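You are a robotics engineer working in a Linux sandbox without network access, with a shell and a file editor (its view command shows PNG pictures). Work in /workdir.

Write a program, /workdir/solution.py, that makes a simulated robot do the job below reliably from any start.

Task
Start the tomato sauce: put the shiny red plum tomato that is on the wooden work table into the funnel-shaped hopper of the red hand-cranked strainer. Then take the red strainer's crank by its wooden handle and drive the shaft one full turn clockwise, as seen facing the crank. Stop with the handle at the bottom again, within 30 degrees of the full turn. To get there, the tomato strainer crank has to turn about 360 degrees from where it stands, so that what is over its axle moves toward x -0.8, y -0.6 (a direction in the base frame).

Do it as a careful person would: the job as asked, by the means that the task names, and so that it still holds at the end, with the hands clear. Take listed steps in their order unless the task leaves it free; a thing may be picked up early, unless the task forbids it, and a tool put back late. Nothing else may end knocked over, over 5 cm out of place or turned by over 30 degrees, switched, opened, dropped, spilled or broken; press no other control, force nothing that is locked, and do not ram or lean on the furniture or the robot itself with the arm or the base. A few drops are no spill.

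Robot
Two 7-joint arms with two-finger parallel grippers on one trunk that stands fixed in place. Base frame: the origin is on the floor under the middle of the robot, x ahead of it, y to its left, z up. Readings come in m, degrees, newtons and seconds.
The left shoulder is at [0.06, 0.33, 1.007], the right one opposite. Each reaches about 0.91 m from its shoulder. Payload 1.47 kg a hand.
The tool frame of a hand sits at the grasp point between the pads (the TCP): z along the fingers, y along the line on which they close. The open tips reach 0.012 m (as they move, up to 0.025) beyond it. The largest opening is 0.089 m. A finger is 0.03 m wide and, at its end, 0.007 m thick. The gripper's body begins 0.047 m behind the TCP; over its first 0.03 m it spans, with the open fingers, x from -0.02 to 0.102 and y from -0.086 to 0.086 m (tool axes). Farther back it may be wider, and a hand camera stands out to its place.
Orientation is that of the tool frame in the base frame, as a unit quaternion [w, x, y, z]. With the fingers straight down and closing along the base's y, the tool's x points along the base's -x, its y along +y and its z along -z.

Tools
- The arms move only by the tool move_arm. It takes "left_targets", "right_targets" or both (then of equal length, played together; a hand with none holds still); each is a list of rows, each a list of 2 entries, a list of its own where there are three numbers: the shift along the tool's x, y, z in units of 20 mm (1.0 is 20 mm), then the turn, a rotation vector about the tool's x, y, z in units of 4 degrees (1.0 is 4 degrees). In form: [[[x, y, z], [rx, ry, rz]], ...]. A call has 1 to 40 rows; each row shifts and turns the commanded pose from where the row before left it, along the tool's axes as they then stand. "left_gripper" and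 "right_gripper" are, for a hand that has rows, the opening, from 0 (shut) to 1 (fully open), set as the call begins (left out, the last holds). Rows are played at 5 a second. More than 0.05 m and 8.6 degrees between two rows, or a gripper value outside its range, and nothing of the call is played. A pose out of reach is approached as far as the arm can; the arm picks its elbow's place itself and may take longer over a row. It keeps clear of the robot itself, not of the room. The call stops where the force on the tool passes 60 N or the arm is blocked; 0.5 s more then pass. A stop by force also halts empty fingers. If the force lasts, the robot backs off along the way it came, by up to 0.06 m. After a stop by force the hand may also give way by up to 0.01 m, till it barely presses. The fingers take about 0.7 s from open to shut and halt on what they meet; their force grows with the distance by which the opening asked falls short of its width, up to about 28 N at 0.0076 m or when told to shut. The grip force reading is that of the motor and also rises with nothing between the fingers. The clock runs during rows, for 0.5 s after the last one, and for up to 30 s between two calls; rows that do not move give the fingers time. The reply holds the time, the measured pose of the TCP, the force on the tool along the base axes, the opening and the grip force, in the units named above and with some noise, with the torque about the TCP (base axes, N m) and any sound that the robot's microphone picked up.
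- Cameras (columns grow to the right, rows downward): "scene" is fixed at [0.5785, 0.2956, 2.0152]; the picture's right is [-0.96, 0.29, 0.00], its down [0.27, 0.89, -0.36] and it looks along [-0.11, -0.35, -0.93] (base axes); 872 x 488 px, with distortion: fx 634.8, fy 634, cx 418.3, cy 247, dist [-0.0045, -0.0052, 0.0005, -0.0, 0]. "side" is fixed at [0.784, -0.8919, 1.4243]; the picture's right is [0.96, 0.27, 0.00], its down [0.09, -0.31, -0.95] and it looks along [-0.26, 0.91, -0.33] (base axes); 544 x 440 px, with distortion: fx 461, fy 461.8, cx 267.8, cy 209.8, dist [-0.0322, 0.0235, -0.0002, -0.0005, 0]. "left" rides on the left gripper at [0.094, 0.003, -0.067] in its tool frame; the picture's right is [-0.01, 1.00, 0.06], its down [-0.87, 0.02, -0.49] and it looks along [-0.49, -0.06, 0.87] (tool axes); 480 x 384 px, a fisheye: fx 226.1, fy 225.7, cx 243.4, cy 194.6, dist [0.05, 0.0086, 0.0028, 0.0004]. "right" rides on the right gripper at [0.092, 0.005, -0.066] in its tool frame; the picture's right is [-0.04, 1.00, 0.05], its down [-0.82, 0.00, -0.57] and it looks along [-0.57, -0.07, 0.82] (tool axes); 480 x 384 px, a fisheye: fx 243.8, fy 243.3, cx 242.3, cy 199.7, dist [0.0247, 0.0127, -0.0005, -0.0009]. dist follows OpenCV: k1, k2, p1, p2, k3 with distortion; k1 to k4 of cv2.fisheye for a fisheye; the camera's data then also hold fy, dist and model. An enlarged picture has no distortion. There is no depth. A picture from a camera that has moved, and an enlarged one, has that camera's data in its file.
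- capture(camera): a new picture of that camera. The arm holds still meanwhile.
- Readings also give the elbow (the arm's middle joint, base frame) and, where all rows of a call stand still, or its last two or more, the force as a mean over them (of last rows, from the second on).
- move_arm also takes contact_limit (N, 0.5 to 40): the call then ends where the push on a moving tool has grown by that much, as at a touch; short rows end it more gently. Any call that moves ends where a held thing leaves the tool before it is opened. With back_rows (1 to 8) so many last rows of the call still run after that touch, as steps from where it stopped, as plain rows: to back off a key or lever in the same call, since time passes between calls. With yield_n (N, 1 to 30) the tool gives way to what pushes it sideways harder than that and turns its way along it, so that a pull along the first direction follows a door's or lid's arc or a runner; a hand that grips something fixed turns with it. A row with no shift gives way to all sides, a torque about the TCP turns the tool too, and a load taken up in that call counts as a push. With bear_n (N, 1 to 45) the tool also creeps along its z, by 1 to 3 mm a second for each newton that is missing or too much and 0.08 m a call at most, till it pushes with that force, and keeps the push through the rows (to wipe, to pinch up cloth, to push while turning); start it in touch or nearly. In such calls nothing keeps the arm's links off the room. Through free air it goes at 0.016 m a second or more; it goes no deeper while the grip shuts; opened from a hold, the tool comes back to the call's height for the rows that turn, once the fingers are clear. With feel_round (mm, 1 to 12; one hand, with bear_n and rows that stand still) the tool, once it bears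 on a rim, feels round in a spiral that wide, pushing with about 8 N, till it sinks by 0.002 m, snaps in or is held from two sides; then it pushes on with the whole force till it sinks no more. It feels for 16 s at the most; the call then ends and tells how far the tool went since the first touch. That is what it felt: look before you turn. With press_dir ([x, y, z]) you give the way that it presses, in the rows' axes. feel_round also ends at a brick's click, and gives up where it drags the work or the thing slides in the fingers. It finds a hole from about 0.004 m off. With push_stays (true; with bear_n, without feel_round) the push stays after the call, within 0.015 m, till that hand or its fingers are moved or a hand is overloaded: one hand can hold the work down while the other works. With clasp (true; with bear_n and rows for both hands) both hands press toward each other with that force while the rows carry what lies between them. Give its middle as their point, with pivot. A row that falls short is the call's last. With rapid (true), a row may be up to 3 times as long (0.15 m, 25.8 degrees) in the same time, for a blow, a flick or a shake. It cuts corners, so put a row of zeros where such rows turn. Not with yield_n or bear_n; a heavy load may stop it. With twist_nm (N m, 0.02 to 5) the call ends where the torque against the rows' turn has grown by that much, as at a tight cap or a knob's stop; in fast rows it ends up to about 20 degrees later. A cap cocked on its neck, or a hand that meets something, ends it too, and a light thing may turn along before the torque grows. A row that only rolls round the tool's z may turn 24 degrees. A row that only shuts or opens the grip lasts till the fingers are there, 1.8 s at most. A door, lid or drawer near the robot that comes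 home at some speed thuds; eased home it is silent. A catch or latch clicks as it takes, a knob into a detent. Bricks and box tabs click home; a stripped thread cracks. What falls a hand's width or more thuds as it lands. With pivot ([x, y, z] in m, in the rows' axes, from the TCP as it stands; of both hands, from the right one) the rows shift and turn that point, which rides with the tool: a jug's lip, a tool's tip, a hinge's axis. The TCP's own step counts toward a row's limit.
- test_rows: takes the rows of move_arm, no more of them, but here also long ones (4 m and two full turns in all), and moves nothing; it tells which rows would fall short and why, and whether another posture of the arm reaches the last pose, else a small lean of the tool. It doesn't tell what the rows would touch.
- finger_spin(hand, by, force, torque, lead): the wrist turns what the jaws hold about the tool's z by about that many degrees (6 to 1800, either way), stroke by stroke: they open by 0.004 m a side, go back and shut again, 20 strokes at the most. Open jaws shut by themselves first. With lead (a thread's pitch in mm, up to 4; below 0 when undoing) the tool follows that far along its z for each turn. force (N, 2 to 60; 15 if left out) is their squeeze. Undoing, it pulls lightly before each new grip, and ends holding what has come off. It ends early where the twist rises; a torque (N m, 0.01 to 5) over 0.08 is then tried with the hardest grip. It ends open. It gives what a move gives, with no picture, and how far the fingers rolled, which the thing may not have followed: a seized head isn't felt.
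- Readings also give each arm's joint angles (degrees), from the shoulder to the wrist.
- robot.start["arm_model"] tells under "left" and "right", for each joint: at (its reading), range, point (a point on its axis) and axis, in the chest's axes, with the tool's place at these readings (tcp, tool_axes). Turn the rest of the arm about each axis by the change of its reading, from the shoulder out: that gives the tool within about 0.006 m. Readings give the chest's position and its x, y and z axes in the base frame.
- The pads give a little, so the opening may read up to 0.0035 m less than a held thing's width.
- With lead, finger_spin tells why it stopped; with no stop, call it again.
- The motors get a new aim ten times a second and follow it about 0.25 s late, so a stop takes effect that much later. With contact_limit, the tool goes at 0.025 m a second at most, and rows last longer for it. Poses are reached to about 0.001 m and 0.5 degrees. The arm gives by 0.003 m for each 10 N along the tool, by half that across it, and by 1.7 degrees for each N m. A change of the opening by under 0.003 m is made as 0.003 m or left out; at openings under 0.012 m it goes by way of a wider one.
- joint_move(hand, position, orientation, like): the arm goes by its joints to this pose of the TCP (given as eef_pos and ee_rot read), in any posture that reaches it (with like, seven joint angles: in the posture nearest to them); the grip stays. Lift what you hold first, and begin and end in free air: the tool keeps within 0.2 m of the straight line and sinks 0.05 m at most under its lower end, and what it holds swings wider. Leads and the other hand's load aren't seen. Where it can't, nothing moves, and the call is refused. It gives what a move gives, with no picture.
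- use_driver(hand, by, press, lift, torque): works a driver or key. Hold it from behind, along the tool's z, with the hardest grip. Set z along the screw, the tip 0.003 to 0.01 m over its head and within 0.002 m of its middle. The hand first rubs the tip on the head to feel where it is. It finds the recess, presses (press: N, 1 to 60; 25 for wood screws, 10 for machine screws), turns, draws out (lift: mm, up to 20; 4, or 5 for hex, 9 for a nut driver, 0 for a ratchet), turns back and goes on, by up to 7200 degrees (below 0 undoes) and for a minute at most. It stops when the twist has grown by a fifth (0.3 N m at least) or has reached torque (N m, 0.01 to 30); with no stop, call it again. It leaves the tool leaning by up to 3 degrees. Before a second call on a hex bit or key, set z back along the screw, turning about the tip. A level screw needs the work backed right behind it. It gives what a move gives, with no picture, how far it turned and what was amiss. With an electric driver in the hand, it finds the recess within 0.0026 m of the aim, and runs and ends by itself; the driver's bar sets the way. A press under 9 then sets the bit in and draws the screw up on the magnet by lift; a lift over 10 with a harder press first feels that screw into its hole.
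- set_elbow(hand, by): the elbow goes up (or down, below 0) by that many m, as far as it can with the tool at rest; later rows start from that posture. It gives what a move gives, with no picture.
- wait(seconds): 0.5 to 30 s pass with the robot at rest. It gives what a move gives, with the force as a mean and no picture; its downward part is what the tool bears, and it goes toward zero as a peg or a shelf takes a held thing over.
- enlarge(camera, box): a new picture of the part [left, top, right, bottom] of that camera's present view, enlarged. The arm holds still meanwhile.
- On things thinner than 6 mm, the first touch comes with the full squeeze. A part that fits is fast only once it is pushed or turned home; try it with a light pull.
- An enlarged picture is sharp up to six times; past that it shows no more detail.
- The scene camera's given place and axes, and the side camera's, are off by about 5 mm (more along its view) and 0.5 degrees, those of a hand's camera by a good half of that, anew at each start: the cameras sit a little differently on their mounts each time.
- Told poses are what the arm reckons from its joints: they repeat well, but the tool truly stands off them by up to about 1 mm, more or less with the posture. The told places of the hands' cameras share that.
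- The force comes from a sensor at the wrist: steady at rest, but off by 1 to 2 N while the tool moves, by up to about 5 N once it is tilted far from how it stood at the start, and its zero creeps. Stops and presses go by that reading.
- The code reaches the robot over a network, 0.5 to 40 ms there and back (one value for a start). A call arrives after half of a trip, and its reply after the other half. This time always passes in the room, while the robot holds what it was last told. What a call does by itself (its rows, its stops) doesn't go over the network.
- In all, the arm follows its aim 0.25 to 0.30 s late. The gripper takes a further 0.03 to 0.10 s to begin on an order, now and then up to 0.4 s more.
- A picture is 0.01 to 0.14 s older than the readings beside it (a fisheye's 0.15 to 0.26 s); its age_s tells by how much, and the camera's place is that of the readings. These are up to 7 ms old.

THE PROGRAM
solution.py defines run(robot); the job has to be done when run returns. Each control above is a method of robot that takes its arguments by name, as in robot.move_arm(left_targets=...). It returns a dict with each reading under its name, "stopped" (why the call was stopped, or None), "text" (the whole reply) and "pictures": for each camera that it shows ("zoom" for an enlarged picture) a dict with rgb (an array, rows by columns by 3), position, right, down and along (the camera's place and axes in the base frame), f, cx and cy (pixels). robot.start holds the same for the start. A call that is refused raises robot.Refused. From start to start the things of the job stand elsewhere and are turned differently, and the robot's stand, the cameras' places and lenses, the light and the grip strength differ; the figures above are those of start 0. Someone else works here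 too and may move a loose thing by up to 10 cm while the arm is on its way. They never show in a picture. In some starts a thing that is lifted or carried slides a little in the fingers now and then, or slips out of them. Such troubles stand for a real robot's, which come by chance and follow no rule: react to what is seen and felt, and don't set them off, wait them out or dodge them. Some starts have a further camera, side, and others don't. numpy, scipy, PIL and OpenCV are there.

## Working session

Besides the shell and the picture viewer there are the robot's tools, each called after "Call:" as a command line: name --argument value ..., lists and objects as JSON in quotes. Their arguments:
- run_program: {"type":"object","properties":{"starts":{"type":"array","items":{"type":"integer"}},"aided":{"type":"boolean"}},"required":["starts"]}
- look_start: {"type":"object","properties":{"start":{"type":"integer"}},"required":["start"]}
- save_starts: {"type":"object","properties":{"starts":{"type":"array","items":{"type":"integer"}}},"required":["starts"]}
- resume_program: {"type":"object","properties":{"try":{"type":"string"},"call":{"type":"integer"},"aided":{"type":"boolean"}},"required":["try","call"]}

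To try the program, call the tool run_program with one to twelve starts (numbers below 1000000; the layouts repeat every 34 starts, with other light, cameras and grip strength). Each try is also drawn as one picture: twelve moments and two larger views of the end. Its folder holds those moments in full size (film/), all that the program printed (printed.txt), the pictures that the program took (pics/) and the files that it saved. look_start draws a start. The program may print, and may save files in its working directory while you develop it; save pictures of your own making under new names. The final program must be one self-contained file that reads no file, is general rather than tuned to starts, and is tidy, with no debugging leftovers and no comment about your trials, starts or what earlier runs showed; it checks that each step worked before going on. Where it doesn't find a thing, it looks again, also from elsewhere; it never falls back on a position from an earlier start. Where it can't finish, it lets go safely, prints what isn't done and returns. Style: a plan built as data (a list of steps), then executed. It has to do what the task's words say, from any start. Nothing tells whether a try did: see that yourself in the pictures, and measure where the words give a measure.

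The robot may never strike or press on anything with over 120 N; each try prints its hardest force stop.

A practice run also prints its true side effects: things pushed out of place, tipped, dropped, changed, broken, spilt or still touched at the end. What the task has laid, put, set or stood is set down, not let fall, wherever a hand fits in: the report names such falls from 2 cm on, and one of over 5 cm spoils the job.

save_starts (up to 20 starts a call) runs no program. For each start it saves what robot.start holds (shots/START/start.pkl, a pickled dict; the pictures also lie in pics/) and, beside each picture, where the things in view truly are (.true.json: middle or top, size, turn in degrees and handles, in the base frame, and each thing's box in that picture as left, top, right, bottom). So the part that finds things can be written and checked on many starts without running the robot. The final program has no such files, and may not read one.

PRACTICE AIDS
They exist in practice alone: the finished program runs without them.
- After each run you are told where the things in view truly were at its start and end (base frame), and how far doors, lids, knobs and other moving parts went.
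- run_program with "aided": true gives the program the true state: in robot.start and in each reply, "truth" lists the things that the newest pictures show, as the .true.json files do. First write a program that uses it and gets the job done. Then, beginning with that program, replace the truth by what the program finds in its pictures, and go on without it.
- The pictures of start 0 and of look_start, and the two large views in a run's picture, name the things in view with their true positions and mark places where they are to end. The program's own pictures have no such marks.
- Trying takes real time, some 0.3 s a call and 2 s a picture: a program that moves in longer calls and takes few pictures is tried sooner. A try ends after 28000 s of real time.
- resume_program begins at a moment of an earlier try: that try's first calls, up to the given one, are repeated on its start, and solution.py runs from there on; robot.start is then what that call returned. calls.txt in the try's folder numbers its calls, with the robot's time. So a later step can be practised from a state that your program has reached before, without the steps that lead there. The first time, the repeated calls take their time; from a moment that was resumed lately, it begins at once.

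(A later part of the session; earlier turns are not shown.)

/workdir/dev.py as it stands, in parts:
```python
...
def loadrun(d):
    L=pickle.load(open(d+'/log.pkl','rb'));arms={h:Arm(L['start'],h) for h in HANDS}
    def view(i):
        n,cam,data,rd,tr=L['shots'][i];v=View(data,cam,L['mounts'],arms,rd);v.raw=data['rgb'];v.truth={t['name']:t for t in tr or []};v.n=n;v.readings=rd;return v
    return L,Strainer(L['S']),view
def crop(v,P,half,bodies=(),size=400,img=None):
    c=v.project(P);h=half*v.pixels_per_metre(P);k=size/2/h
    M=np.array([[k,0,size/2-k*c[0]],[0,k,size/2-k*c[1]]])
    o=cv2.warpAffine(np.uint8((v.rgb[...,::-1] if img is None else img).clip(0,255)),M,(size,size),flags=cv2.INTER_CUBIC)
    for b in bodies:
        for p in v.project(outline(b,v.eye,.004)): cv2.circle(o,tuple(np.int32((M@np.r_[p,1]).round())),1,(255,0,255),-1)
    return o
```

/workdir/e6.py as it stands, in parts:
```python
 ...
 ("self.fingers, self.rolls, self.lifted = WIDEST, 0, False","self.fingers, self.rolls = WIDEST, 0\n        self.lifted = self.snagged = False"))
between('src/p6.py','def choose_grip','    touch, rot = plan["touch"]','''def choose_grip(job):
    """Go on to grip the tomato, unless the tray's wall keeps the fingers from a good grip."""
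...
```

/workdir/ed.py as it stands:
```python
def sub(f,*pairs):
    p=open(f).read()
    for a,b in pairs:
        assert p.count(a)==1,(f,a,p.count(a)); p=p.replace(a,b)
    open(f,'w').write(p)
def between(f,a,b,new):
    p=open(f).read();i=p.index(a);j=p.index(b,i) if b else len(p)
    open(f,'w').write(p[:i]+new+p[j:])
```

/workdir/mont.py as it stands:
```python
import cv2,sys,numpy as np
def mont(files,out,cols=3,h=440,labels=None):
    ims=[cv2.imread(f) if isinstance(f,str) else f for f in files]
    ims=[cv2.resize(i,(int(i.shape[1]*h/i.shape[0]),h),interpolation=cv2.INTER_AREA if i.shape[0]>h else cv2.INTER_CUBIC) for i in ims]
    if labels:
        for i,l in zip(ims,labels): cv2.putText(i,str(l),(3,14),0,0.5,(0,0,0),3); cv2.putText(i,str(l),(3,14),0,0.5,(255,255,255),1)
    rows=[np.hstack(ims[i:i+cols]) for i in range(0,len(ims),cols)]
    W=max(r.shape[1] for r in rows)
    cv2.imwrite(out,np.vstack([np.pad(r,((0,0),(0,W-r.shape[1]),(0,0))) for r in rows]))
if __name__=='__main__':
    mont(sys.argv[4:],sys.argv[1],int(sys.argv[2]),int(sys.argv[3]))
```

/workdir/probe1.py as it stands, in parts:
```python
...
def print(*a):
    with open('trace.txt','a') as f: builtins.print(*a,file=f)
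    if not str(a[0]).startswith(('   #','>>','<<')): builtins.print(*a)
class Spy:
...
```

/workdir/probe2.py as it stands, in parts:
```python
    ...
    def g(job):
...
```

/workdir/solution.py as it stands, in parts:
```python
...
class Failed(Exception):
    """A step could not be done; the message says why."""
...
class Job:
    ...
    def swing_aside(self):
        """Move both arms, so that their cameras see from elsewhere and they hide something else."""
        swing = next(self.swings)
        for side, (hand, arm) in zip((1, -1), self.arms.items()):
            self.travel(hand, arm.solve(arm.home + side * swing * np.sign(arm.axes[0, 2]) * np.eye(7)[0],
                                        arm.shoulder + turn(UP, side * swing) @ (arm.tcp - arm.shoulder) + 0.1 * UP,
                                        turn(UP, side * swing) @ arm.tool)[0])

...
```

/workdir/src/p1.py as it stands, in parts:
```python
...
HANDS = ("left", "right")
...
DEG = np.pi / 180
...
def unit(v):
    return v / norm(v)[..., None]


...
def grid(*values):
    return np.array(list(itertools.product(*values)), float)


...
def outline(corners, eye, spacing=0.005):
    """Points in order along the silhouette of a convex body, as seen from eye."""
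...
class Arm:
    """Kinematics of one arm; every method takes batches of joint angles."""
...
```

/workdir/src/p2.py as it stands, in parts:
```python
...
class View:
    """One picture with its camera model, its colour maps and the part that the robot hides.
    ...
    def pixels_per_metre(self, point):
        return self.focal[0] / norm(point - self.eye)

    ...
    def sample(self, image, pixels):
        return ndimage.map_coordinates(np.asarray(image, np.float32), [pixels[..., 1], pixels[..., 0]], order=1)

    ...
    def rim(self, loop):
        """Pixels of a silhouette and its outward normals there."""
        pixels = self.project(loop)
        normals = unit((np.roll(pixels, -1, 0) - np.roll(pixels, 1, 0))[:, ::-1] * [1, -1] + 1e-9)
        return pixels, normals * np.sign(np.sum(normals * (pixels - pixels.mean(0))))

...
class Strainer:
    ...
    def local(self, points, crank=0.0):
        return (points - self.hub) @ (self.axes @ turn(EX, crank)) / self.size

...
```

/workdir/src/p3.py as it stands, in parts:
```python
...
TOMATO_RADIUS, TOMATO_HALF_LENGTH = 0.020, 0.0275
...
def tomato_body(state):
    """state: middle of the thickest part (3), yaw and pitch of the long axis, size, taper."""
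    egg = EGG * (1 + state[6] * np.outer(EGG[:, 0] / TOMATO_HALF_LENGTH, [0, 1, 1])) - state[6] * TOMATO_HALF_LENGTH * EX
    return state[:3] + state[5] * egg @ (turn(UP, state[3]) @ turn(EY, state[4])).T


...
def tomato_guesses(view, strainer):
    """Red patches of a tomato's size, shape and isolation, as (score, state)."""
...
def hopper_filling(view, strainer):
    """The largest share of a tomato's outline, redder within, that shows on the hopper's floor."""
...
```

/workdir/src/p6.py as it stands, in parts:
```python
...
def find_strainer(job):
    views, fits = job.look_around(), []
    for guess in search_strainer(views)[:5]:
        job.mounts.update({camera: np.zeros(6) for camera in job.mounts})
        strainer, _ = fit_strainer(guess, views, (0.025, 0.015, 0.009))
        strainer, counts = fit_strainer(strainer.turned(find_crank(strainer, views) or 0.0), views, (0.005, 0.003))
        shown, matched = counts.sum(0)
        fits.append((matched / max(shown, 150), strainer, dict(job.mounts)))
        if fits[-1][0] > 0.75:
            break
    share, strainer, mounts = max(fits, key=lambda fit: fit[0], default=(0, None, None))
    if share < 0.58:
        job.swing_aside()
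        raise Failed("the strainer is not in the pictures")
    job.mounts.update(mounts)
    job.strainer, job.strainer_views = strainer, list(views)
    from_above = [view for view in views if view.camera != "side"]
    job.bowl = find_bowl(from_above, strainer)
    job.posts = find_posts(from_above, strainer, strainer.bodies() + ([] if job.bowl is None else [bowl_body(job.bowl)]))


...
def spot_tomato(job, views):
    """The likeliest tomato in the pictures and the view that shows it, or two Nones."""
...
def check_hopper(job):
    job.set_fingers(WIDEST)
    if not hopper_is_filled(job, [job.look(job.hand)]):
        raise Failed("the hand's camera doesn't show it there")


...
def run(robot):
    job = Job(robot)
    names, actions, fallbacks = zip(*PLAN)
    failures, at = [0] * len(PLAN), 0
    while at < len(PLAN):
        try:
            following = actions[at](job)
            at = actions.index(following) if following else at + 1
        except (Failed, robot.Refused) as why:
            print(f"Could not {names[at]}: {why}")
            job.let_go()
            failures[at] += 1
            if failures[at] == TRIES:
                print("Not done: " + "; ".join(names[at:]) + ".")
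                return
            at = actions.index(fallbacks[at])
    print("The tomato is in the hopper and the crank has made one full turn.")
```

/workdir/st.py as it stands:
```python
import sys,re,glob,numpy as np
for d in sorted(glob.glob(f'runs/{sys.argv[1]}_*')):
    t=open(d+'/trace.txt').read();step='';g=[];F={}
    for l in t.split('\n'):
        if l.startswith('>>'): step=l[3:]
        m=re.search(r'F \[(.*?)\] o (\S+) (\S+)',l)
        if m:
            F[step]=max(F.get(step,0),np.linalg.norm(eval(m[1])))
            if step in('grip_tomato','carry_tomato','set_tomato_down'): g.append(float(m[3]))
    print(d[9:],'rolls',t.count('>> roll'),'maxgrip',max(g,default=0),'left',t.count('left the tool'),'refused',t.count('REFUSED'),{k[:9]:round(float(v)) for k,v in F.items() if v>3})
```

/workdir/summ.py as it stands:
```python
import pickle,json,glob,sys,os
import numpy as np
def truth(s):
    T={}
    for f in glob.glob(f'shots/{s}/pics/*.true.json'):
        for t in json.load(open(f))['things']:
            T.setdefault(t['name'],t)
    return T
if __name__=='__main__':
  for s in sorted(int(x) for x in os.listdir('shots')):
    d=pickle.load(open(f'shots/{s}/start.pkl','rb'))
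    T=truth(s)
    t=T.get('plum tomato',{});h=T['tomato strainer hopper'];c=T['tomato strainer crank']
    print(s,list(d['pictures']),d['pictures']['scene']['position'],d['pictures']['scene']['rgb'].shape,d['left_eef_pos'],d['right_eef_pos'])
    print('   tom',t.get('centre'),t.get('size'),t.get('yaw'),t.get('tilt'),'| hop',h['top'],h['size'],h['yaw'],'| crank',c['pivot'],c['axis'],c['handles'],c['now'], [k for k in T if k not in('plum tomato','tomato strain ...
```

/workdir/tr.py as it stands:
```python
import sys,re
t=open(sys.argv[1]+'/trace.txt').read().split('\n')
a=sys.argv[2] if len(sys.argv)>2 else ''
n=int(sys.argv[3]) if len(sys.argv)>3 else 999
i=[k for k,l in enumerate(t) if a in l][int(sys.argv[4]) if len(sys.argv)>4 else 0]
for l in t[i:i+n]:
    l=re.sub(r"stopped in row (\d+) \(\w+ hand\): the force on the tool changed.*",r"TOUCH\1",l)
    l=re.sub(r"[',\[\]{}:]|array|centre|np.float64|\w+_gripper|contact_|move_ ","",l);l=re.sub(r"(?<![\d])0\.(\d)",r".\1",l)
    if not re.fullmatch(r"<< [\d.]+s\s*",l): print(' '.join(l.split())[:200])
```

Call:
run_program --starts '[263,264,265,266,267,269,270,272,274,279]'

```text
start 263: the program ran to its end; ended at 266 s after 147 calls; force stops 0; side effects: none; picture: runs/023_start263/film.png
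truly, at the start (base frame, m): plum tomato middle [0.747, -0.158, 0.88], turned -131.0 degrees; tomato strainer hopper top [0.372, 0.114, 1.065], turned 52.0 degrees; tomato strainer crank middle [0.292, 0.178, 0.947], turned to 0.0 degrees (shut 0.0, open 360.0)
truly, at the end (base frame, m): plum tomato middle [0.37, 0.107, 1.083], turned 1.0 degrees; tomato strainer hopper top [0.372, 0.114, 1.065], turned 52.0 degrees; tomato strainer crank middle [0.295, 0.182, 0.947], turned to 363.4 degrees (shut 0.0, open 360.0)
truly, parts that move: tomato strainer crank turns from 0 (shut) to 360 (open) degrees: 0 at the start, 0 to 363.4 on the way, 363.4 at the end; nutcracker lever turns from 0 (shut) to 85 (open) degrees: -0 at the start, -0 to -0 on the way, -0 at the end
staging at [ 0.3799  0.1105 -0.1427]
Could not carry the tomato to the hopper: staged elsewhere
The tomato is in the hopper and the crank has made one full turn.

start 264: the program ran to its end; ended at 199 s after 101 calls; force stops 0; side effects: none; picture: runs/023_start264/film.png
truly, at the start (base frame, m): plum tomato middle [0.763, -0.099, 0.881], turned -133.0 degrees; tomato strainer hopper top [0.475, 0.16, 1.068], turned 46.0 degrees; tomato strainer crank middle [0.402, 0.231, 0.949], turned to 0.0 degrees (shut 0.0, open 360.0)
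truly, at the end (base frame, m): plum tomato middle [0.483, 0.166, 1.085], turned -39.0 degrees; tomato strainer hopper top [0.475, 0.16, 1.068], turned 46.0 degrees; tomato strainer crank middle [0.403, 0.232, 0.949], turned to 361.6 degrees (shut 0.0, open 360.0)
truly, parts that move: tomato strainer crank turns from 0 (shut) to 360 (open) degrees: 0 at the start, 0 to 361.6 on the way, 361.6 at the end; nutcracker lever turns from 0 (shut) to 85 (open) degrees: -0 at the start, -0 to -0 on the way, -0 at the end
no staging place
The tomato is in the hopper and the crank has made one full turn.

start 265: the program ran to its end; ended at 193 s after 99 calls; force stops 0; side effects: none; picture: runs/023_start265/film.png
truly, at the start (base frame, m): plum tomato middle [0.722, -0.251, 0.88], turned -144.0 degrees; tomato strainer hopper top [0.495, 0.042, 1.066], turned 38.0 degrees; tomato strainer crank middle [0.432, 0.123, 0.948], turned to 0.0 degrees (shut 0.0, open 360.0)
truly, at the end (base frame, m): plum tomato middle [0.503, 0.048, 1.084], turned -52.0 degrees; tomato strainer hopper top [0.495, 0.042, 1.066], turned 38.0 degrees; tomato strainer crank middle [0.435, 0.125, 0.948], turned to 362.3 degrees (shut 0.0, open 360.0)
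truly, parts that move: tomato strainer crank turns from 0 (shut) to 360 (open) degrees: 0 at the start, 0 to 362.3 on the way, 362.3 at the end; nutcracker lever turns from 0 (shut) to 85 (open) degrees: -0 at the start, -0 to -0 on the way, -0 at the end
no staging place
The tomato is in the hopper and the crank has made one full turn.

start 266: the program ran to its end; ended at 172 s after 86 calls; force stops 0; side effects: none; picture: runs/023_start266/film.png
truly, at the start (base frame, m): plum tomato middle [0.739, -0.06, 0.875], turned -137.0 degrees; tomato strainer hopper top [0.486, 0.179, 1.06], turned 49.0 degrees; tomato strainer crank middle [0.409, 0.246, 0.942], turned to 0.0 degrees (shut 0.0, open 360.0)
truly, at the end (base frame, m): plum tomato middle [0.489, 0.186, 1.079], turned -58.0 degrees; tomato strainer hopper top [0.486, 0.179, 1.06], turned 49.0 degrees; tomato strainer crank middle [0.412, 0.25, 0.942], turned to 363.4 degrees (shut 0.0, open 360.0)
truly, parts that move: tomato strainer crank turns from 0 (shut) to 360 (open) degrees: 0 at the start, 0 to 363.4 on the way, 363.4 at the end; nutcracker lever turns from 0 (shut) to 85 (open) degrees: -0 at the start, -0 to -0 on the way, -0 at the end
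no staging place
The tomato is in the hopper and the crank has made one full turn.

start 267: the program ran to its end; ended at 231 s after 127 calls; force stops 0; side effects: none; picture: runs/023_start267/film.png
truly, at the start (base frame, m): plum tomato middle [0.388, -0.855, 0.891], turned 178.0 degrees; tomato strainer hopper top [0.407, -0.297, 1.077], turned -5.0 degrees; tomato strainer crank middle [0.415, -0.195, 0.959], turned to 0.0 degrees (shut 0.0, open 360.0)
truly, at the end (base frame, m): plum tomato middle [0.409, -0.304, 1.094], turned 153.0 degrees; tomato strainer hopper top [0.407, -0.297, 1.077], turned -5.0 degrees; tomato strainer crank middle [0.419, -0.195, 0.959], turned to 362.8 degrees (shut 0.0, open 360.0)
truly, parts that move: tomato strainer crank turns from 0 (shut) to 360 (open) degrees: 0 at the start, -0.5 to 362.9 on the way, 362.8 at the end; nutcracker lever turns from 0 (shut) to 85 (open) degrees: -0 at the start, -0 to -0 on the way, -0 at the end
staging at [ 0.5344 -0.0429 -0.1492]
Could not carry the tomato to the hopper: staged elsewhere
The tomato is in the hopper and the crank has made one full turn.

start 269: the program ran to its end; ended at 247 s after 132 calls; force stops 0; side effects: none; picture: runs/023_start269/film.png
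truly, at the start (base frame, m): plum tomato middle [0.844, -0.23, 0.887], turned -135.0 degrees; tomato strainer hopper top [0.531, 0.11, 1.074], turned 44.0 degrees; tomato strainer crank middle [0.46, 0.184, 0.956], turned to 0.0 degrees (shut 0.0, open 360.0)
truly, at the end (base frame, m): plum tomato middle [0.539, 0.116, 1.091], turned -67.0 degrees; tomato strainer hopper top [0.531, 0.11, 1.074], turned 44.0 degrees; tomato strainer crank middle [0.464, 0.187, 0.956], turned to 363.3 degrees (shut 0.0, open 360.0)
truly, parts that move: tomato strainer crank turns from 0 (shut) to 360 (open) degrees: 0 at the start, 0 to 363.4 on the way, 363.3 at the end; nutcracker lever turns from 0 (shut) to 85 (open) degrees: -0 at the start, -0 to -0 on the way, -0 at the end
staging at [ 0.4335 -0.0739 -0.1387]
Could not carry the tomato to the hopper: staged elsewhere
The tomato is in the hopper and the crank has made one full turn.

start 270: the program ran to its end; ended at 205 s after 113 calls; force stops 0; side effects: none; picture: runs/023_start270/film.png
truly, at the start (base frame, m): plum tomato middle [0.353, -0.891, 0.877], turned 174.0 degrees; tomato strainer hopper top [0.42, -0.296, 1.065], turned -4.0 degrees; tomato strainer crank middle [0.427, -0.194, 0.946], turned to 0.0 degrees (shut 0.0, open 360.0)
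truly, at the end (base frame, m): plum tomato middle [0.418, -0.296, 1.081], turned -178.0 degrees; tomato strainer hopper top [0.42, -0.296, 1.065], turned -4.0 degrees; tomato strainer crank middle [0.43, -0.194, 0.946], turned to 361.5 degrees (shut 0.0, open 360.0)
truly, parts that move: tomato strainer crank turns from 0 (shut) to 360 (open) degrees: 0 at the start, 0 to 361.5 on the way, 361.5 at the end; nutcracker lever turns from 0 (shut) to 85 (open) degrees: -0 at the start, -0 to -0 on the way, -0 at the end
staging at [ 0.4127  0.1519 -0.144 ]
Could not carry the tomato to the hopper: staged elsewhere
The tomato is in the hopper and the crank has made one full turn.

start 272: the program ran to its end; ended at 166 s after 84 calls; force stops 0; side effects: none; picture: runs/023_start272/film.png
truly, at the start (base frame, m): plum tomato middle [0.828, -0.204, 0.881], turned -136.0 degrees; tomato strainer hopper top [0.513, 0.084, 1.066], turned 40.0 degrees; tomato strainer crank middle [0.448, 0.163, 0.948], turned to 0.0 degrees (shut 0.0, open 360.0)
truly, at the end (base frame, m): plum tomato middle [0.514, 0.081, 1.084], turned -55.0 degrees; tomato strainer hopper top [0.513, 0.084, 1.066], turned 40.0 degrees; tomato strainer crank middle [0.451, 0.165, 0.948], turned to 362.8 degrees (shut 0.0, open 360.0)
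truly, parts that move: tomato strainer crank turns from 0 (shut) to 360 (open) degrees: 0 at the start, 0 to 362.9 on the way, 362.8 at the end; nutcracker lever turns from 0 (shut) to 85 (open) degrees: -0 at the start, -0 to -0 on the way, -0 at the end
no staging place
The tomato is in the hopper and the crank has made one full turn.

start 274: the program ran to its end; ended at 165 s after 85 calls; force stops 0; side effects: none; picture: runs/023_start274/film.png
truly, at the start (base frame, m): plum tomato middle [0.742, -0.082, 0.878], turned -126.0 degrees; tomato strainer hopper top [0.466, 0.164, 1.064], turned 49.0 degrees; tomato strainer crank middle [0.389, 0.231, 0.946], turned to 0.0 degrees (shut 0.0, open 360.0)
truly, at the end (base frame, m): plum tomato middle [0.472, 0.169, 1.081], turned -46.0 degrees; tomato strainer hopper top [0.466, 0.164, 1.064], turned 49.0 degrees; tomato strainer crank middle [0.39, 0.232, 0.946], turned to 360.8 degrees (shut 0.0, open 360.0)
truly, parts that move: tomato strainer crank turns from 0 (shut) to 360 (open) degrees: 0 at the start, 0 to 360.8 on the way, 360.8 at the end; nutcracker lever turns from 0 (shut) to 85 (open) degrees: -0 at the start, -0 to -0 on the way, -0 at the end
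no staging place
The tomato is in the hopper and the crank has made one full turn.

start 279: the program ran to its end; ended at 244 s after 134 calls; force stops 0; side effects: none; picture: runs/023_start279/film.png
truly, at the start (base frame, m): plum tomato middle [0.76, 0.487, 0.892], turned -47.0 degrees; tomato strainer hopper top [0.459, 0.186, 1.078], turned 128.0 degrees; tomato strainer crank middle [0.379, 0.123, 0.959], turned to 0.0 degrees (shut 0.0, open 360.0); nutcracker lever middle [0.31, 0.451, 1.041], turned to -0.0 degrees (shut 0.0, open 85.0)
truly, at the end (base frame, m): plum tomato middle [0.464, 0.184, 1.095], turned 42.0 degrees; tomato strainer hopper top [0.459, 0.186, 1.078], turned 128.0 degrees; tomato strainer crank middle [0.376, 0.126, 0.96], turned to 363.0 degrees (shut 0.0, open 360.0); nutcracker lever middle [0.31, 0.451, 1.041], turned to -0.0 degrees (shut 0.0, open 85.0)
truly, parts that move: tomato strainer crank turns from 0 (shut) to 360 (open) degrees: 0 at the start, 0 to 363 on the way, 363 at the end; nutcracker lever turns from 0 (shut) to 85 (open) degrees: -0 at the start, -0 to -0 on the way, -0 at the end; scrap bucket handle turns from 93 (shut) to -93 (open) degrees: 93 at the start, 93 to 93 on the way, 93 at the end; citrus press lever turns from 0 (shut) to 72 (open) degrees: 0 at the start, 0 to 0 on the way, 0 at the end
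staging at [ 0.428   0.1444 -0.1347]
Could not carry the tomato to the hopper: staged elsewhere
The tomato is in the hopper and the crank has made one full turn.
```

```bash
cd /workdir && python st.py 023
```

```text
start263 rolls 2 maxgrip 8.9 left 0 refused 0 {'turn_cran': 9}
start264 rolls 1 maxgrip 9.7 left 0 refused 0 {'turn_cran': 6}
start265 rolls 1 maxgrip 10.0 left 0 refused 0 {'turn_cran': 7}
start266 rolls 0 maxgrip 8.9 left 0 refused 0 {'turn_cran': 5}
start267 rolls 1 maxgrip 10.5 left 0 refused 0 {'turn_cran': 10}
start269 rolls 1 maxgrip 9.9 left 0 refused 0 {'turn_cran': 6}
start270 rolls 0 maxgrip 13.6 left 0 refused 0 {'turn_cran': 7, 'clear_han': 4}
start272 rolls 0 maxgrip 10.1 left 0 refused 0 {'turn_cran': 7}
start274 rolls 0 maxgrip 10.0 left 0 refused 0 {'turn_cran': 9}
start279 rolls 1 maxgrip 10.1 left 0 refused 0 {'turn_cran': 7}
```

```bash
cd /workdir && export OMP_NUM_THREADS=1 OPENBLAS_NUM_THREADS=1 && nproc && cat > t20.py <<'E'
from dev import *
import sys,re
from multiprocessing import Pool
def one(d):
    t=open(d+'/trace.txt').read()
    m=re.search(r'>> check_hopper.*?# (\d+) capture',t,re.S)
    if not m: return None
    L,S,view=loadrun(d);i=[k for k,s in enumerate(L['shots']) if s[0]==int(m[1])][0]
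    arms={h:Arm(L['start'],h) for h in HANDS}
    V=[View(x,c,L['mounts'],arms,L['start']) for c,x in L['start']['pictures'].items()]
    neg=max(hopper_filling(v,S) for v in V)
    after=[view(k) for k in range(i+1,i+1+len(V))]
    class J: decoys=[];strainer=S
    other,_=spot_tomato(J,after)
    return d[5:],round(hopper_filling(view(i),S),2),round(neg,2),len(V),None if other is None else S.local(other[:3]).round(2).tolist()
R=[r for r in Pool(4).map(one,sorted(glob.glob('runs/02[0-9]_*'))) if r]
print('pos',sorted(float(r[1]) for r in R));print('neg',sorted(float(r[2]) for r in R));print('cams',[r[3] for r in R]);print('decoys',[(r[0],r[4]) for r in R if r[4]])
E
python t20.py
```

```text
1
pos [0.61, 0.64, 0.68, 0.7, 0.79, 0.81, 0.81, 0.83, 0.84, 0.84, 0.85, 0.86, 0.86, 0.86, 0.86, 0.87, 0.87, 0.89, 0.89, 0.89, 0.89, 0.92, 0.92, 0.92, 0.92, 0.92, 0.94, 0.94, 0.95, 0.95, 0.97, 0.97, 0.97, 0.97, 0.97, 1.0, 1.0, 1.0, 1.0, 1.0, 1.0, 1.0, 1.0, 1.0]
neg [0.06, 0.11, 0.14, 0.14, 0.15, 0.15, 0.16, 0.16, 0.16, 0.17, 0.17, 0.18, 0.18, 0.18, 0.19, 0.19, 0.19, 0.19, 0.2, 0.2, 0.2, 0.21, 0.21, 0.21, 0.21, 0.22, 0.23, 0.23, 0.24, 0.25, 0.25, 0.25, 0.26, 0.26, 0.28, 0.28, 0.3, 0.31, 0.31, 0.32, 0.32, 0.32, 0.35, 0.41]
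cams [4, 4, 4, 4, 4, 4, 4, 4, 4, 4, 4, 4, 4, 4, 4, 4, 4, 4, 4, 4, 4, 4, 4, 4, 4, 4, 4, 4, 4, 4, 4, 4, 4, 4, 4, 4, 4, 4, 4, 4, 4, 4, 4, 4]
decoys [('020_start233', [0.24, 0.63, -0.15]), ('020_start234', [0.16, 0.39, -0.15]), ('021_start221', [0.17, 0.52, -0.15]), ('021_start240', [0.17, 0.4, -0.15]), ('021_start251', [0.18, 0.44, -0.15]), ('022_start249', [0.02, 0.56, -0.15]), ('022_start253', [0.17, 0.4, -0.15]), ('023_start263', [0.07, 0.39, -0.15]), ('023_start264', [0.17, 0.4, -0.15]), ('023_start266', [0.18, 0.41, -0.15]), ('023_start269', [0.17, 0.4, -0.15])]
```

```bash
cd /workdir && export OMP_NUM_THREADS=1 OPENBLAS_NUM_THREADS=1 && cat > t21.py <<'E'
from dev import *
import sys,re
R=[]
for d in sorted(glob.glob('runs/02[0-9]_*')):
    t=open(d+'/trace.txt').read()
    m=re.search(r'>> check_hopper.*?# (\d+) capture',t,re.S)
    if not m: continue
    L,S,view=loadrun(d);i=[k for k,s in enumerate(L['shots']) if s[0]==int(m[1])][0]
    v=view(i);R.append((hopper_filling(v,S),d,crop(v,S.hopper,.07,size=260,img=v.raw[...,::-1])))
R.sort(key=lambda r:r[0]);print([(round(r[0],2),r[1]) for r in R[:4]])
D=[]
for d in ['020_start233','020_start234','021_start221','022_start249']:
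    d='runs/'+d;t=open(d+'/trace.txt').read();m=re.search(r'>> check_hopper.*?# (\d+) capture',t,re.S)
    L,S,view=loadrun(d);i=[k for k,s in enumerate(L['shots']) if s[0]==int(m[1])][0]
    class J: decoys=[];strainer=S
    o,v=spot_tomato(J,[view(k) for k in range(i+1,i+5)]);D.append(crop(v,o[:3],.1,size=260,img=v.raw[...,::-1]));print(v.camera,[(round(float(g[0]),2),S.local(g[1][:3]).round(2)) for g in tomato_guesses(v,S)])
cv2.imwrite('pics/a.png',np.vstack([np.hstack([r[2] for r in R[:4]]),np.hstack(D)]))
E
python t21.py
```

```text
[(np.float64(0.61), 'runs/023_start267'), (np.float64(0.64), 'runs/022_start256'), (np.float64(0.68), 'runs/020_start233'), (np.float64(0.7), 'runs/020_start235')]
scene [(0.66, array([ 0.24,  0.64, -0.15]))]
side [(0.53, array([ 0.17,  0.4 , -0.15]))]
left [(0.48, array([ 0.17,  0.52, -0.15]))]
left [(0.47, array([ 0.02,  0.55, -0.15]))]
```

View /workdir/pics/a.png

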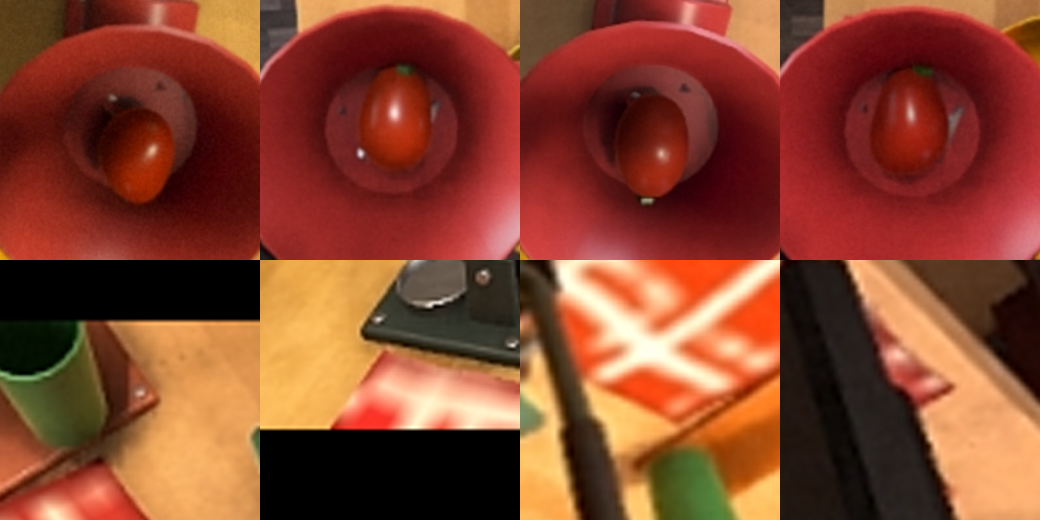

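```bash
cd /workdir && export OMP_NUM_THREADS=1 OPENBLAS_NUM_THREADS=1 && cat > t22.py <<'E'
from dev import *
import sys,re
W=[(0,.08),(.5,.08),(.5,.12),(.75,.1),(1,.08),(1,.12)]
def fill(view,strainer):
    if unit(view.eye - strainer.hopper)[2] < 0.8: return None
    r,g,b=np.moveaxis(np.log(view.rgb+12),-1,0);maps={w:r-(1-w)*g-w*b for w,_ in W}
    inset, offsets, shares = 0.003 * view.pixels_per_metre(strainer.hopper), np.linspace(-0.015, 0.015, 11), []
    free=np.float32(view.free)
    for x, y, yaw in grid(offsets, offsets, np.arange(0, 180, 30) * DEG):
        body = tomato_body(np.r_[strainer.hopper + [x, y, TOMATO_RADIUS], yaw, 0, 1, 0])
        pixels, normals = view.rim(outline(body, view.eye))
        core = (pixels + pixels.mean(0)) / 2;f=view.sample(free, pixels) > 0.9;row=[]
        s={w:view.sample(m, np.stack([core, pixels - inset * normals, pixels + inset * normals])) for w,m in maps.items()}
        for w,t in W:
            deep, inner, outer = s[w]
            row.append(np.mean((inner > outer + t) & (deep > outer) & f))
        shares.append(row)
    return np.max(shares,0)
P=[];N=[];PS=[]
for d in sorted(glob.glob('runs/02[0-9]_*')+glob.glob('runs/016_*')):
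    t=open(d+'/trace.txt').read()
    m=re.search(r'>> check_hopper.*?# (\d+) capture',t,re.S)
    if not m: continue
    L,S,view=loadrun(d);i=[k for k,s in enumerate(L['shots']) if s[0]==int(m[1])][0]
    arms={h:Arm(L['start'],h) for h in HANDS}
    P.append(fill(view(i),S));N+=[fill(View(x,c,L['mounts'],arms,L['start']),S) for c,x in L['start']['pictures'].items() if c!='side']
    PS.append(fill(view(len(L['shots'])-4),S))
P,N,PS=[np.array([x for x in A if x is not None]) for A in (P,N,PS)]
for k,w in enumerate(W): print(w,'pos',np.sort(P[:,k])[:6].round(2),'neg',np.sort(N[:,k])[-6:].round(2),'scene pos',np.percentile(PS[:,k],[10,25,50]).round(2))
E
time python t22.py
```

```text
(0, 0.08) pos [0.61 0.64 0.68 0.7  0.79 0.79] neg [0.31 0.32 0.32 0.32 0.35 0.41] scene pos [0.79 0.84 0.92]
(0.5, 0.08) pos [0.45 0.53 0.6  0.63 0.68 0.69] neg [0.32 0.32 0.35 0.37 0.38 0.38] scene pos [0.8  0.84 0.97]
(0.5, 0.12) pos [0.42 0.45 0.57 0.59 0.61 0.63] neg [0.28 0.28 0.3  0.3  0.3  0.32] scene pos [0.77 0.84 0.94]
(0.75, 0.1) pos [0.22 0.25 0.33 0.42 0.43 0.5 ] neg [0.31 0.31 0.31 0.34 0.35 0.36] scene pos [0.79 0.86 0.97]
(1, 0.08) pos [0.22 0.23 0.25 0.28 0.28 0.31] neg [0.39 0.39 0.39 0.41 0.41 0.56] scene pos [0.75 0.89 0.97]
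(1, 0.12) pos [0.18 0.19 0.23 0.23 0.26 0.28] neg [0.31 0.31 0.31 0.31 0.35 0.36] scene pos [0.72 0.88 0.97]
real	1m4.026s
user	1m2.020s
sys	0m0.616s
```

```bash
cd /workdir && export OMP_NUM_THREADS=1 && python - <<'E'
from ed import *
sub('src/p6.py',
('''        raise Failed("the hand's camera doesn't show it there")
''','''        job.swing_aside()
        raise Failed("the hand's camera doesn't show it there")
'''),
('except (Failed, robot.Refused) as why:','except (Failed, robot.Refused, ValueError, cv2.error) as why:'))
E
cat > probe7.py <<'E'
_spy=Spy.__init__
def __s(s,r):
    _spy(s,r);s.start=dict(r.start,pictures={c:p for c,p in r.start['pictures'].items() if c!='side'})
Spy.__init__=__s
E
cat src/p*.py probe1.py probe7.py probe2.py > solution.py; python -c "import solution"
```

```text
(no output)
```

Call:
run_program --starts '[268,271,273,275,277,278,280,284,285,288,294,313]'

```text
start 268: the program ran to its end; ended at 178 s after 94 calls; force stops 0; side effects: none; picture: runs/024_start268/film.png
truly, at the start (base frame, m): plum tomato middle [0.422, -0.871, 0.88], turned 176.0 degrees; tomato strainer hopper top [0.433, -0.291, 1.065], turned -1.0 degrees; tomato strainer crank middle [0.435, -0.189, 0.947], turned to 0.0 degrees (shut 0.0, open 360.0)
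truly, at the end (base frame, m): plum tomato middle [0.431, -0.297, 1.084], turned -177.0 degrees; tomato strainer hopper top [0.433, -0.291, 1.065], turned -1.0 degrees; tomato strainer crank middle [0.438, -0.189, 0.947], turned to 362.3 degrees (shut 0.0, open 360.0)
truly, parts that move: tomato strainer crank turns from 0 (shut) to 360 (open) degrees: 0 at the start, 0 to 362.4 on the way, 362.3 at the end; nutcracker lever turns from 0 (shut) to 85 (open) degrees: -0 at the start, -0 to -0 on the way, -0 at the end
The tomato is in the hopper and the crank has made one full turn.

start 271: the program ran to its end; ended at 183 s after 95 calls; force stops 0; side effects: none; picture: runs/024_start271/film.png
truly, at the start (base frame, m): plum tomato middle [0.836, -0.295, 0.881], turned -138.0 degrees; tomato strainer hopper top [0.516, 0.077, 1.066], turned 39.0 degrees; tomato strainer crank middle [0.452, 0.157, 0.948], turned to 0.0 degrees (shut 0.0, open 360.0)
truly, at the end (base frame, m): plum tomato middle [0.523, 0.079, 1.085], turned -60.0 degrees; tomato strainer hopper top [0.516, 0.077, 1.066], turned 39.0 degrees; tomato strainer crank middle [0.455, 0.159, 0.948], turned to 362.7 degrees (shut 0.0, open 360.0)
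truly, parts that move: tomato strainer crank turns from 0 (shut) to 360 (open) degrees: 0 at the start, 0 to 362.7 on the way, 362.7 at the end; nutcracker lever turns from 0 (shut) to 85 (open) degrees: -0 at the start, -0 to -0 on the way, -0 at the end
The tomato is in the hopper and the crank has made one full turn.

start 273: the program ran to its end; ended at 186 s after 99 calls; force stops 0; side effects: none; picture: runs/024_start273/film.png
truly, at the start (base frame, m): plum tomato middle [0.847, -0.235, 0.884], turned -141.0 degrees; tomato strainer hopper top [0.48, 0.134, 1.07], turned 46.0 degrees; tomato strainer crank middle [0.407, 0.206, 0.952], turned to 0.0 degrees (shut 0.0, open 360.0)
truly, at the end (base frame, m): plum tomato middle [0.486, 0.138, 1.088], turned -42.0 degrees; tomato strainer hopper top [0.48, 0.134, 1.07], turned 46.0 degrees; tomato strainer crank middle [0.41, 0.208, 0.952], turned to 362.5 degrees (shut 0.0, open 360.0)
truly, parts that move: tomato strainer crank turns from 0 (shut) to 360 (open) degrees: 0 at the start, 0 to 362.5 on the way, 362.5 at the end; nutcracker lever turns from 0 (shut) to 85 (open) degrees: -0 at the start, -0 to -0 on the way, -0 at the end
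The tomato is in the hopper and the crank has made one full turn.

start 275: the program ran to its end; ended at 160 s after 82 calls; force stops 0; side effects: none; picture: runs/024_start275/film.png
truly, at the start (base frame, m): plum tomato middle [0.802, -0.24, 0.882], turned -145.0 degrees; tomato strainer hopper top [0.47, 0.122, 1.067], turned 44.0 degrees; tomato strainer crank middle [0.4, 0.196, 0.949], turned to 0.0 degrees (shut 0.0, open 360.0)
truly, at the end (base frame, m): plum tomato middle [0.475, 0.124, 1.086], turned -50.0 degrees; tomato strainer hopper top [0.47, 0.122, 1.067], turned 44.0 degrees; tomato strainer crank middle [0.403, 0.199, 0.949], turned to 362.9 degrees (shut 0.0, open 360.0)
truly, parts that move: tomato strainer crank turns from 0 (shut) to 360 (open) degrees: 0 at the start, 0 to 362.9 on the way, 362.9 at the end; nutcracker lever turns from 0 (shut) to 85 (open) degrees: -0 at the start, -0 to -0 on the way, -0 at the end
The tomato is in the hopper and the crank has made one full turn.

start 277: the program ran to its end; ended at 144 s after 77 calls; force stops 0; side effects: none; picture: runs/024_start277/film.png
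truly, at the start (base frame, m): plum tomato middle [0.729, -0.556, 0.878], turned -145.0 degrees; tomato strainer hopper top [0.373, -0.103, 1.064], turned 38.0 degrees; tomato strainer crank middle [0.309, -0.023, 0.946], turned to 0.0 degrees (shut 0.0, open 360.0)
truly, at the end (base frame, m): plum tomato middle [0.369, -0.103, 1.083], turned -130.0 degrees; tomato strainer hopper top [0.373, -0.103, 1.064], turned 38.0 degrees; tomato strainer crank middle [0.312, -0.021, 0.946], turned to 362.0 degrees (shut 0.0, open 360.0); nutcracker lever middle [0.637, 0.046, 1.027], turned to -0.0 degrees (shut 0.0, open 85.0); sauce bowl middle [0.468, -0.313, 0.9], turned 61.0 degrees
truly, parts that move: tomato strainer crank turns from 0 (shut) to 360 (open) degrees: 0 at the start, -0.5 to 362 on the way, 362 at the end; nutcracker lever turns from 0 (shut) to 85 (open) degrees: -0 at the start, -0 to -0 on the way, -0 at the end
The tomato is in the hopper and the crank has made one full turn.

start 278: the program ran to its end; ended at 190 s after 97 calls; force stops 0; side effects: none; picture: runs/024_start278/film.png
truly, at the start (base frame, m): plum tomato middle [0.826, -0.284, 0.894], turned -133.0 degrees; tomato strainer hopper top [0.473, 0.094, 1.079], turned 41.0 degrees; tomato strainer crank middle [0.406, 0.172, 0.96], turned to 0.0 degrees (shut 0.0, open 360.0)
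truly, at the end (base frame, m): plum tomato middle [0.477, 0.09, 1.097], turned -49.0 degrees; tomato strainer hopper top [0.473, 0.094, 1.079], turned 41.0 degrees; tomato strainer crank middle [0.408, 0.174, 0.96], turned to 361.6 degrees (shut 0.0, open 360.0)
truly, parts that move: tomato strainer crank turns from 0 (shut) to 360 (open) degrees: 0 at the start, -0.1 to 361.6 on the way, 361.6 at the end; nutcracker lever turns from 0 (shut) to 85 (open) degrees: -0 at the start, -0 to -0 on the way, -0 at the end
The tomato is in the hopper and the crank has made one full turn.

start 280: the program ran to its end; ended at 208 s after 116 calls; force stops 0; side effects: none; picture: runs/024_start280/film.png
truly, at the start (base frame, m): plum tomato middle [0.766, -0.199, 0.881], turned -140.0 degrees; tomato strainer hopper top [0.519, 0.058, 1.066], turned 43.0 degrees; tomato strainer crank middle [0.449, 0.133, 0.948], turned to 0.0 degrees (shut 0.0, open 360.0)
truly, at the end (base frame, m): plum tomato middle [0.526, 0.061, 1.084], turned -57.0 degrees; tomato strainer hopper top [0.519, 0.058, 1.066], turned 43.0 degrees; tomato strainer crank middle [0.451, 0.134, 0.948], turned to 361.5 degrees (shut 0.0, open 360.0)
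truly, parts that move: tomato strainer crank turns from 0 (shut) to 360 (open) degrees: 0 at the start, 0 to 361.6 on the way, 361.5 at the end; nutcracker lever turns from 0 (shut) to 85 (open) degrees: -0 at the start, -0 to -0 on the way, -0 at the end
Could not grip the tomato: the tomato is no longer where it was measured
The tomato is in the hopper and the crank has made one full turn.

start 284: the program ran to its end; ended at 152 s after 79 calls; force stops 0; side effects: none; picture: runs/024_start284/film.png
truly, at the start (base frame, m): plum tomato middle [0.407, -0.791, 0.882], turned -173.0 degrees; tomato strainer hopper top [0.436, -0.273, 1.067], turned -1.0 degrees; tomato strainer crank middle [0.438, -0.171, 0.949], turned to 0.0 degrees (shut 0.0, open 360.0)
truly, at the end (base frame, m): plum tomato middle [0.432, -0.277, 1.085], turned 124.0 degrees; tomato strainer hopper top [0.436, -0.273, 1.067], turned -1.0 degrees; tomato strainer crank middle [0.44, -0.171, 0.949], turned to 361.6 degrees (shut 0.0, open 360.0)
truly, parts that move: tomato strainer crank turns from 0 (shut) to 360 (open) degrees: 0 at the start, 0 to 361.6 on the way, 361.6 at the end; nutcracker lever turns from 0 (shut) to 85 (open) degrees: -0 at the start, -0 to -0 on the way, -0 at the end
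The tomato is in the hopper and the crank has made one full turn.

start 285: the program ran to its end; ended at 149 s after 80 calls; force stops 0; side effects: none; picture: runs/024_start285/film.png
truly, at the start (base frame, m): plum tomato middle [0.509, -0.748, 0.878], turned -175.0 degrees; tomato strainer hopper top [0.464, -0.241, 1.062], turned 7.0 degrees; tomato strainer crank middle [0.452, -0.139, 0.944], turned to 0.0 degrees (shut 0.0, open 360.0)
truly, at the end (base frame, m): plum tomato middle [0.465, -0.247, 1.083], turned -172.0 degrees; tomato strainer hopper top [0.464, -0.241, 1.062], turned 7.0 degrees; tomato strainer crank middle [0.453, -0.139, 0.944], turned to 360.7 degrees (shut 0.0, open 360.0)
truly, parts that move: tomato strainer crank turns from 0 (shut) to 360 (open) degrees: 0 at the start, -1 to 360.8 on the way, 360.7 at the end; nutcracker lever turns from 0 (shut) to 85 (open) degrees: -0 at the start, -0 to -0 on the way, -0 at the end
The tomato is in the hopper and the crank has made one full turn.

start 288: the program ran to its end; ended at 175 s after 94 calls; force stops 0; side effects: none; picture: runs/024_start288/film.png
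truly, at the start (base frame, m): plum tomato middle [0.521, -0.663, 0.892], turned -175.0 degrees; tomato strainer hopper top [0.466, -0.217, 1.077], turned 1.0 degrees; tomato strainer crank middle [0.464, -0.114, 0.959], turned to 0.0 degrees (shut 0.0, open 360.0)
truly, at the end (base frame, m): plum tomato middle [0.467, -0.222, 1.096], turned -173.0 degrees; tomato strainer hopper top [0.466, -0.217, 1.077], turned 1.0 degrees; tomato strainer crank middle [0.469, -0.114, 0.959], turned to 363.2 degrees (shut 0.0, open 360.0)
truly, parts that move: tomato strainer crank turns from 0 (shut) to 360 (open) degrees: 0 at the start, 0 to 363.2 on the way, 363.2 at the end; nutcracker lever turns from 0 (shut) to 85 (open) degrees: -0 at the start, -0 to -0 on the way, -0 at the end
The tomato is in the hopper and the crank has made one full turn.

start 294: the program ran to its end; ended at 183 s after 96 calls; force stops 0; side effects: none; picture: runs/024_start294/film.png
truly, at the start (base frame, m): plum tomato middle [0.745, -0.386, 0.875], turned -141.0 degrees; tomato strainer hopper top [0.399, 0.026, 1.06], turned 39.0 degrees; tomato strainer crank middle [0.334, 0.105, 0.942], turned to 0.0 degrees (shut 0.0, open 360.0)
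truly, at the end (base frame, m): plum tomato middle [0.402, 0.022, 1.078], turned -133.0 degrees; tomato strainer hopper top [0.399, 0.026, 1.06], turned 39.0 degrees; tomato strainer crank middle [0.336, 0.107, 0.942], turned to 361.7 degrees (shut 0.0, open 360.0)
truly, parts that move: tomato strainer crank turns from 0 (shut) to 360 (open) degrees: 0 at the start, 0 to 361.7 on the way, 361.7 at the end; nutcracker lever turns from 0 (shut) to 85 (open) degrees: -0 at the start, -0 to -0 on the way, -0 at the end
The tomato is in the hopper and the crank has made one full turn.

start 313: the program ran to its end; ended at 181 s after 97 calls; force stops 0; side effects: none; picture: runs/024_start313/film.png
truly, at the start (base frame, m): plum tomato middle [0.76, 0.487, 0.892], turned -47.0 degrees; tomato strainer hopper top [0.459, 0.186, 1.078], turned 128.0 degrees; tomato strainer crank middle [0.379, 0.123, 0.959], turned to 0.0 degrees (shut 0.0, open 360.0); nutcracker lever middle [0.31, 0.451, 1.041], turned to -0.0 degrees (shut 0.0, open 85.0)
truly, at the end (base frame, m): plum tomato middle [0.453, 0.184, 1.095], turned -14.0 degrees; tomato strainer hopper top [0.459, 0.186, 1.078], turned 128.0 degrees; tomato strainer crank middle [0.377, 0.125, 0.959], turned to 361.8 degrees (shut 0.0, open 360.0); nutcracker lever middle [0.31, 0.451, 1.041], turned to -0.0 degrees (shut 0.0, open 85.0)
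truly, parts that move: tomato strainer crank turns from 0 (shut) to 360 (open) degrees: 0 at the start, 0 to 361.8 on the way, 361.8 at the end; nutcracker lever turns from 0 (shut) to 85 (open) degrees: -0 at the start, -0 to -0 on the way, -0 at the end
The tomato is in the hopper and the crank has made one full turn.
```

```bash
cd /workdir && python st.py 024
```

```text
start268 rolls 1 maxgrip 9.9 left 0 refused 0 {'turn_cran': 11}
start271 rolls 1 maxgrip 9.2 left 0 refused 0 {'turn_cran': 7}
start273 rolls 1 maxgrip 10.4 left 0 refused 0 {'set_tomat': 4, 'turn_cran': 12}
start275 rolls 0 maxgrip 8.4 left 0 refused 0 {'turn_cran': 7}
start277 rolls 0 maxgrip 9.3 left 0 refused 0 {'turn_cran': 7}
start278 rolls 1 maxgrip 10.5 left 0 refused 0 {'set_tomat': 3, 'turn_cran': 6}
start280 rolls 1 maxgrip 10.5 left 0 refused 0 {'turn_cran': 7}
start284 rolls 0 maxgrip 9.4 left 0 refused 0 {'set_tomat': 3, 'turn_cran': 6}
start285 rolls 0 maxgrip 9.9 left 0 refused 0 {'turn_cran': 13}
start288 rolls 1 maxgrip 9.4 left 0 refused 0 {'set_tomat': 3, 'turn_cran': 9}
start294 rolls 1 maxgrip 11.7 left 0 refused 0 {'set_tomat': 3, 'turn_cran': 5}
start313 rolls 1 maxgrip 8.7 left 0 refused 0 {'turn_cran': 7}
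```

```bash
cd /workdir && python tr.py runs/024_start280 roll_tomato 42 | grep -v joint; cat src/p*.py > solution.py; wc -l solution.py; awk 'length>120{print FILENAME": "FNR": "length}' src/p*.py; python - <<'E'
import ast,re,collections
s=open('/workdir/solution.py').read();t=ast.parse(s)
names=set()
for n in ast.walk(t):
    if isinstance(n,(ast.FunctionDef,ast.ClassDef)): names.add(n.name)
    if isinstance(n,ast.Name) and isinstance(n.ctx,ast.Store): names.add(n.id)
    if isinstance(n,ast.Attribute) and isinstance(n.ctx,ast.Store): names.add(n.attr)
c=collections.Counter(re.findall(r'\w+',s))
print('unused',[n for n in names if c[n]<2])
for f in ast.walk(t):
    if isinstance(f,ast.FunctionDef):
        st={n.id for n in ast.walk(f) if isinstance(n,ast.Name) and isinstance(n.ctx,ast.Store)}|{a.arg for a in f.args.args}
        ld={n.id for n in ast.walk(f) if isinstance(n,ast.Name) and isinstance(n.ctx,ast.Load)}
        if st-ld-{'_'}: print(f.name,st-ld-{'_'})
print([ (i+1,l) for i,l in enumerate(s.split('\n')) if re.search(r'open\(|pickle|print\(|trial|#',l)])
print(re.findall(r'\n{4,}',s))
E
```

```text
>> roll_tomato
# 11 capture right
# 12 r 25.6 .7689 -.1911 .973 F -.4 .0 -.3 o .0 22.3 q 4 41 10 62 -6 60 -1 .0
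# 13 r 27.7 .7727 -.1899 .9356 F .1 -.4 -.4 o .0 22.4 q 4 42 10 66 -7 55 -1 limit 5
# 14 r 30.6 .7727 -.1897 .9265 F .1 -.2 .5 o .0 22.4 q 4 42 10 67 -7 53 -1 limit 1.5 TOUCH12
# 15 r 31.9 .7731 -.1896 .9263 F -.1 .2 .6 o .0 21.9 q 4 43 10 67 -6 54 -1 limit 1.5 TOUCH4
# 16 r 36.7 .7547 -.2254 .9252 F -.3 .0 -.2 o .0 22.6 q 0 37 10 77 -6 49 -4 bear_n 2
# 17 r 38.2 .759 -.208 .9724 F .2 .2 -.2 o .0 22.5 q 2 37 10 68 -6 58 -2
# 18 r 40.0 .7591 -.2079 .9729 F .5 .2 -.3 o .0888 .0 q 2 37 10 68 -6 58 -2 .0888
>> measure_tomato
# 20 capture right
# 21 r 42.2 .7757 -.2706 .9888 F -.2 .3 -.3 o .0888 .0 q -2 40 10 61 -4 63 -9
# 23 capture right
<< .2s (( .7554 -.2238 .8737 2.341 .0148 1.0384 .1626) ( .7375 -.2515 .8499 .7097 .0873 .0631))
>> choose_grip
<< 2.3s cost 1.25 tilt 7 off 7 width .0419 local -.0001 -0. .0061
>> grip_tomato
# 25 r 49.2 .7514 -.2205 .9697 F .1 .0 -.3 o .0576 .0 q 11 48 -1 47 -4 79 49 .0579
# 26 r 50.4 .753 -.223 .9299 F .1 .2 -.1 o .0576 .1 q 11 47 -2 54 -4 72 49
# 28 capture right
Could not grip the tomato the tomato is no longer where it was measured
# 29 r 52.6 .7529 -.2227 .9296 F .5 .1 -.1 o .0576 .0 q 11 47 -2 54 -4 72 49 .0579
# 30 r 57.1 .7489 -.2193 1.0192 F .0 .0 -.5 o .0576 .1 q 11 56 -2 24 -4 93 48 limit 10
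>> find_tomato
# 32 capture scene
# 34 capture right
# 36 capture left
<< .2s (( .7545 -.2249 .8746 2.3286 .0478 1.0357 .135 ) ( .7368 -.2527 .8515 .7662 .088 .0636))
>> reach_tomato
# 38 r 67.0 .7512 -.2213 .9708 F .1 .5 -.2 o .0888 .1 q 12 49 -3 44 -4 81 57 .0888
<< 4.1s cost .77 tilt 7 off 0 width .0414 local -.0001 0. .0062
>> measure_tomato
# 40 capture right
# 41 r 69.5 .7026 -.2662 .9854 F -.2 .2 -.1 o .0888 .0 q 10 31 -4 72 -4 71 55
# 43 capture right
<< .2s (( .7529 -.2247 .8764 2.4368 .0489 .9807 .1965) ( .7374 -.2518 .8538 .7985 .0867 .0621))
>> choose_grip
<< 2.3s cost .87 tilt 7 off 0 width .0392 local -.0003 0. .0078
1433 solution.py
src/p1.py: 106: 121
src/p3.py: 12: 121
src/p3.py: 151: 122
src/p6.py: 21: 121
unused []
sample {'self'}
outside_funnel {'self'}
[(24, '# ---------------------------------------------------------------- geometry'), (97, "# ---------------------------------------------------------------- the robot's shape"), (233, '# ---------------------------------------------------------------- pictures'), (364, '# ---------------------------------------------------------------- the strainer'), (521, '# ---------------------------------------------------------------- loose things on the table'), (685, '# ---------------------------------------------------------------- planning'), (959, "# ---------------------------------------------------------------- the robot's controls"), (1119, '# ---------------------------------------------------------------- looking for things'), (1208, '# ---------------------------------------------------------------- handling the tomato'), (1321, '# ---------------------------------------------------------------- working the crank'), (1392, '# ---------------------------------------------------------------- the plan'),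 (1394, '# Each step: its name, its function, and the step to go back to if it fails.'), (1395, '# A function may return the step to go on with; otherwise the next one follows.'), (1426, '            print(f"Could not {names[at]}: {why}")'), (1430, '                print("Not done: " + "; ".join(names[at:]) + ".")'), (1433, '    print("The tomato is in the hopper and the crank has made one full turn.")')]
[]
```

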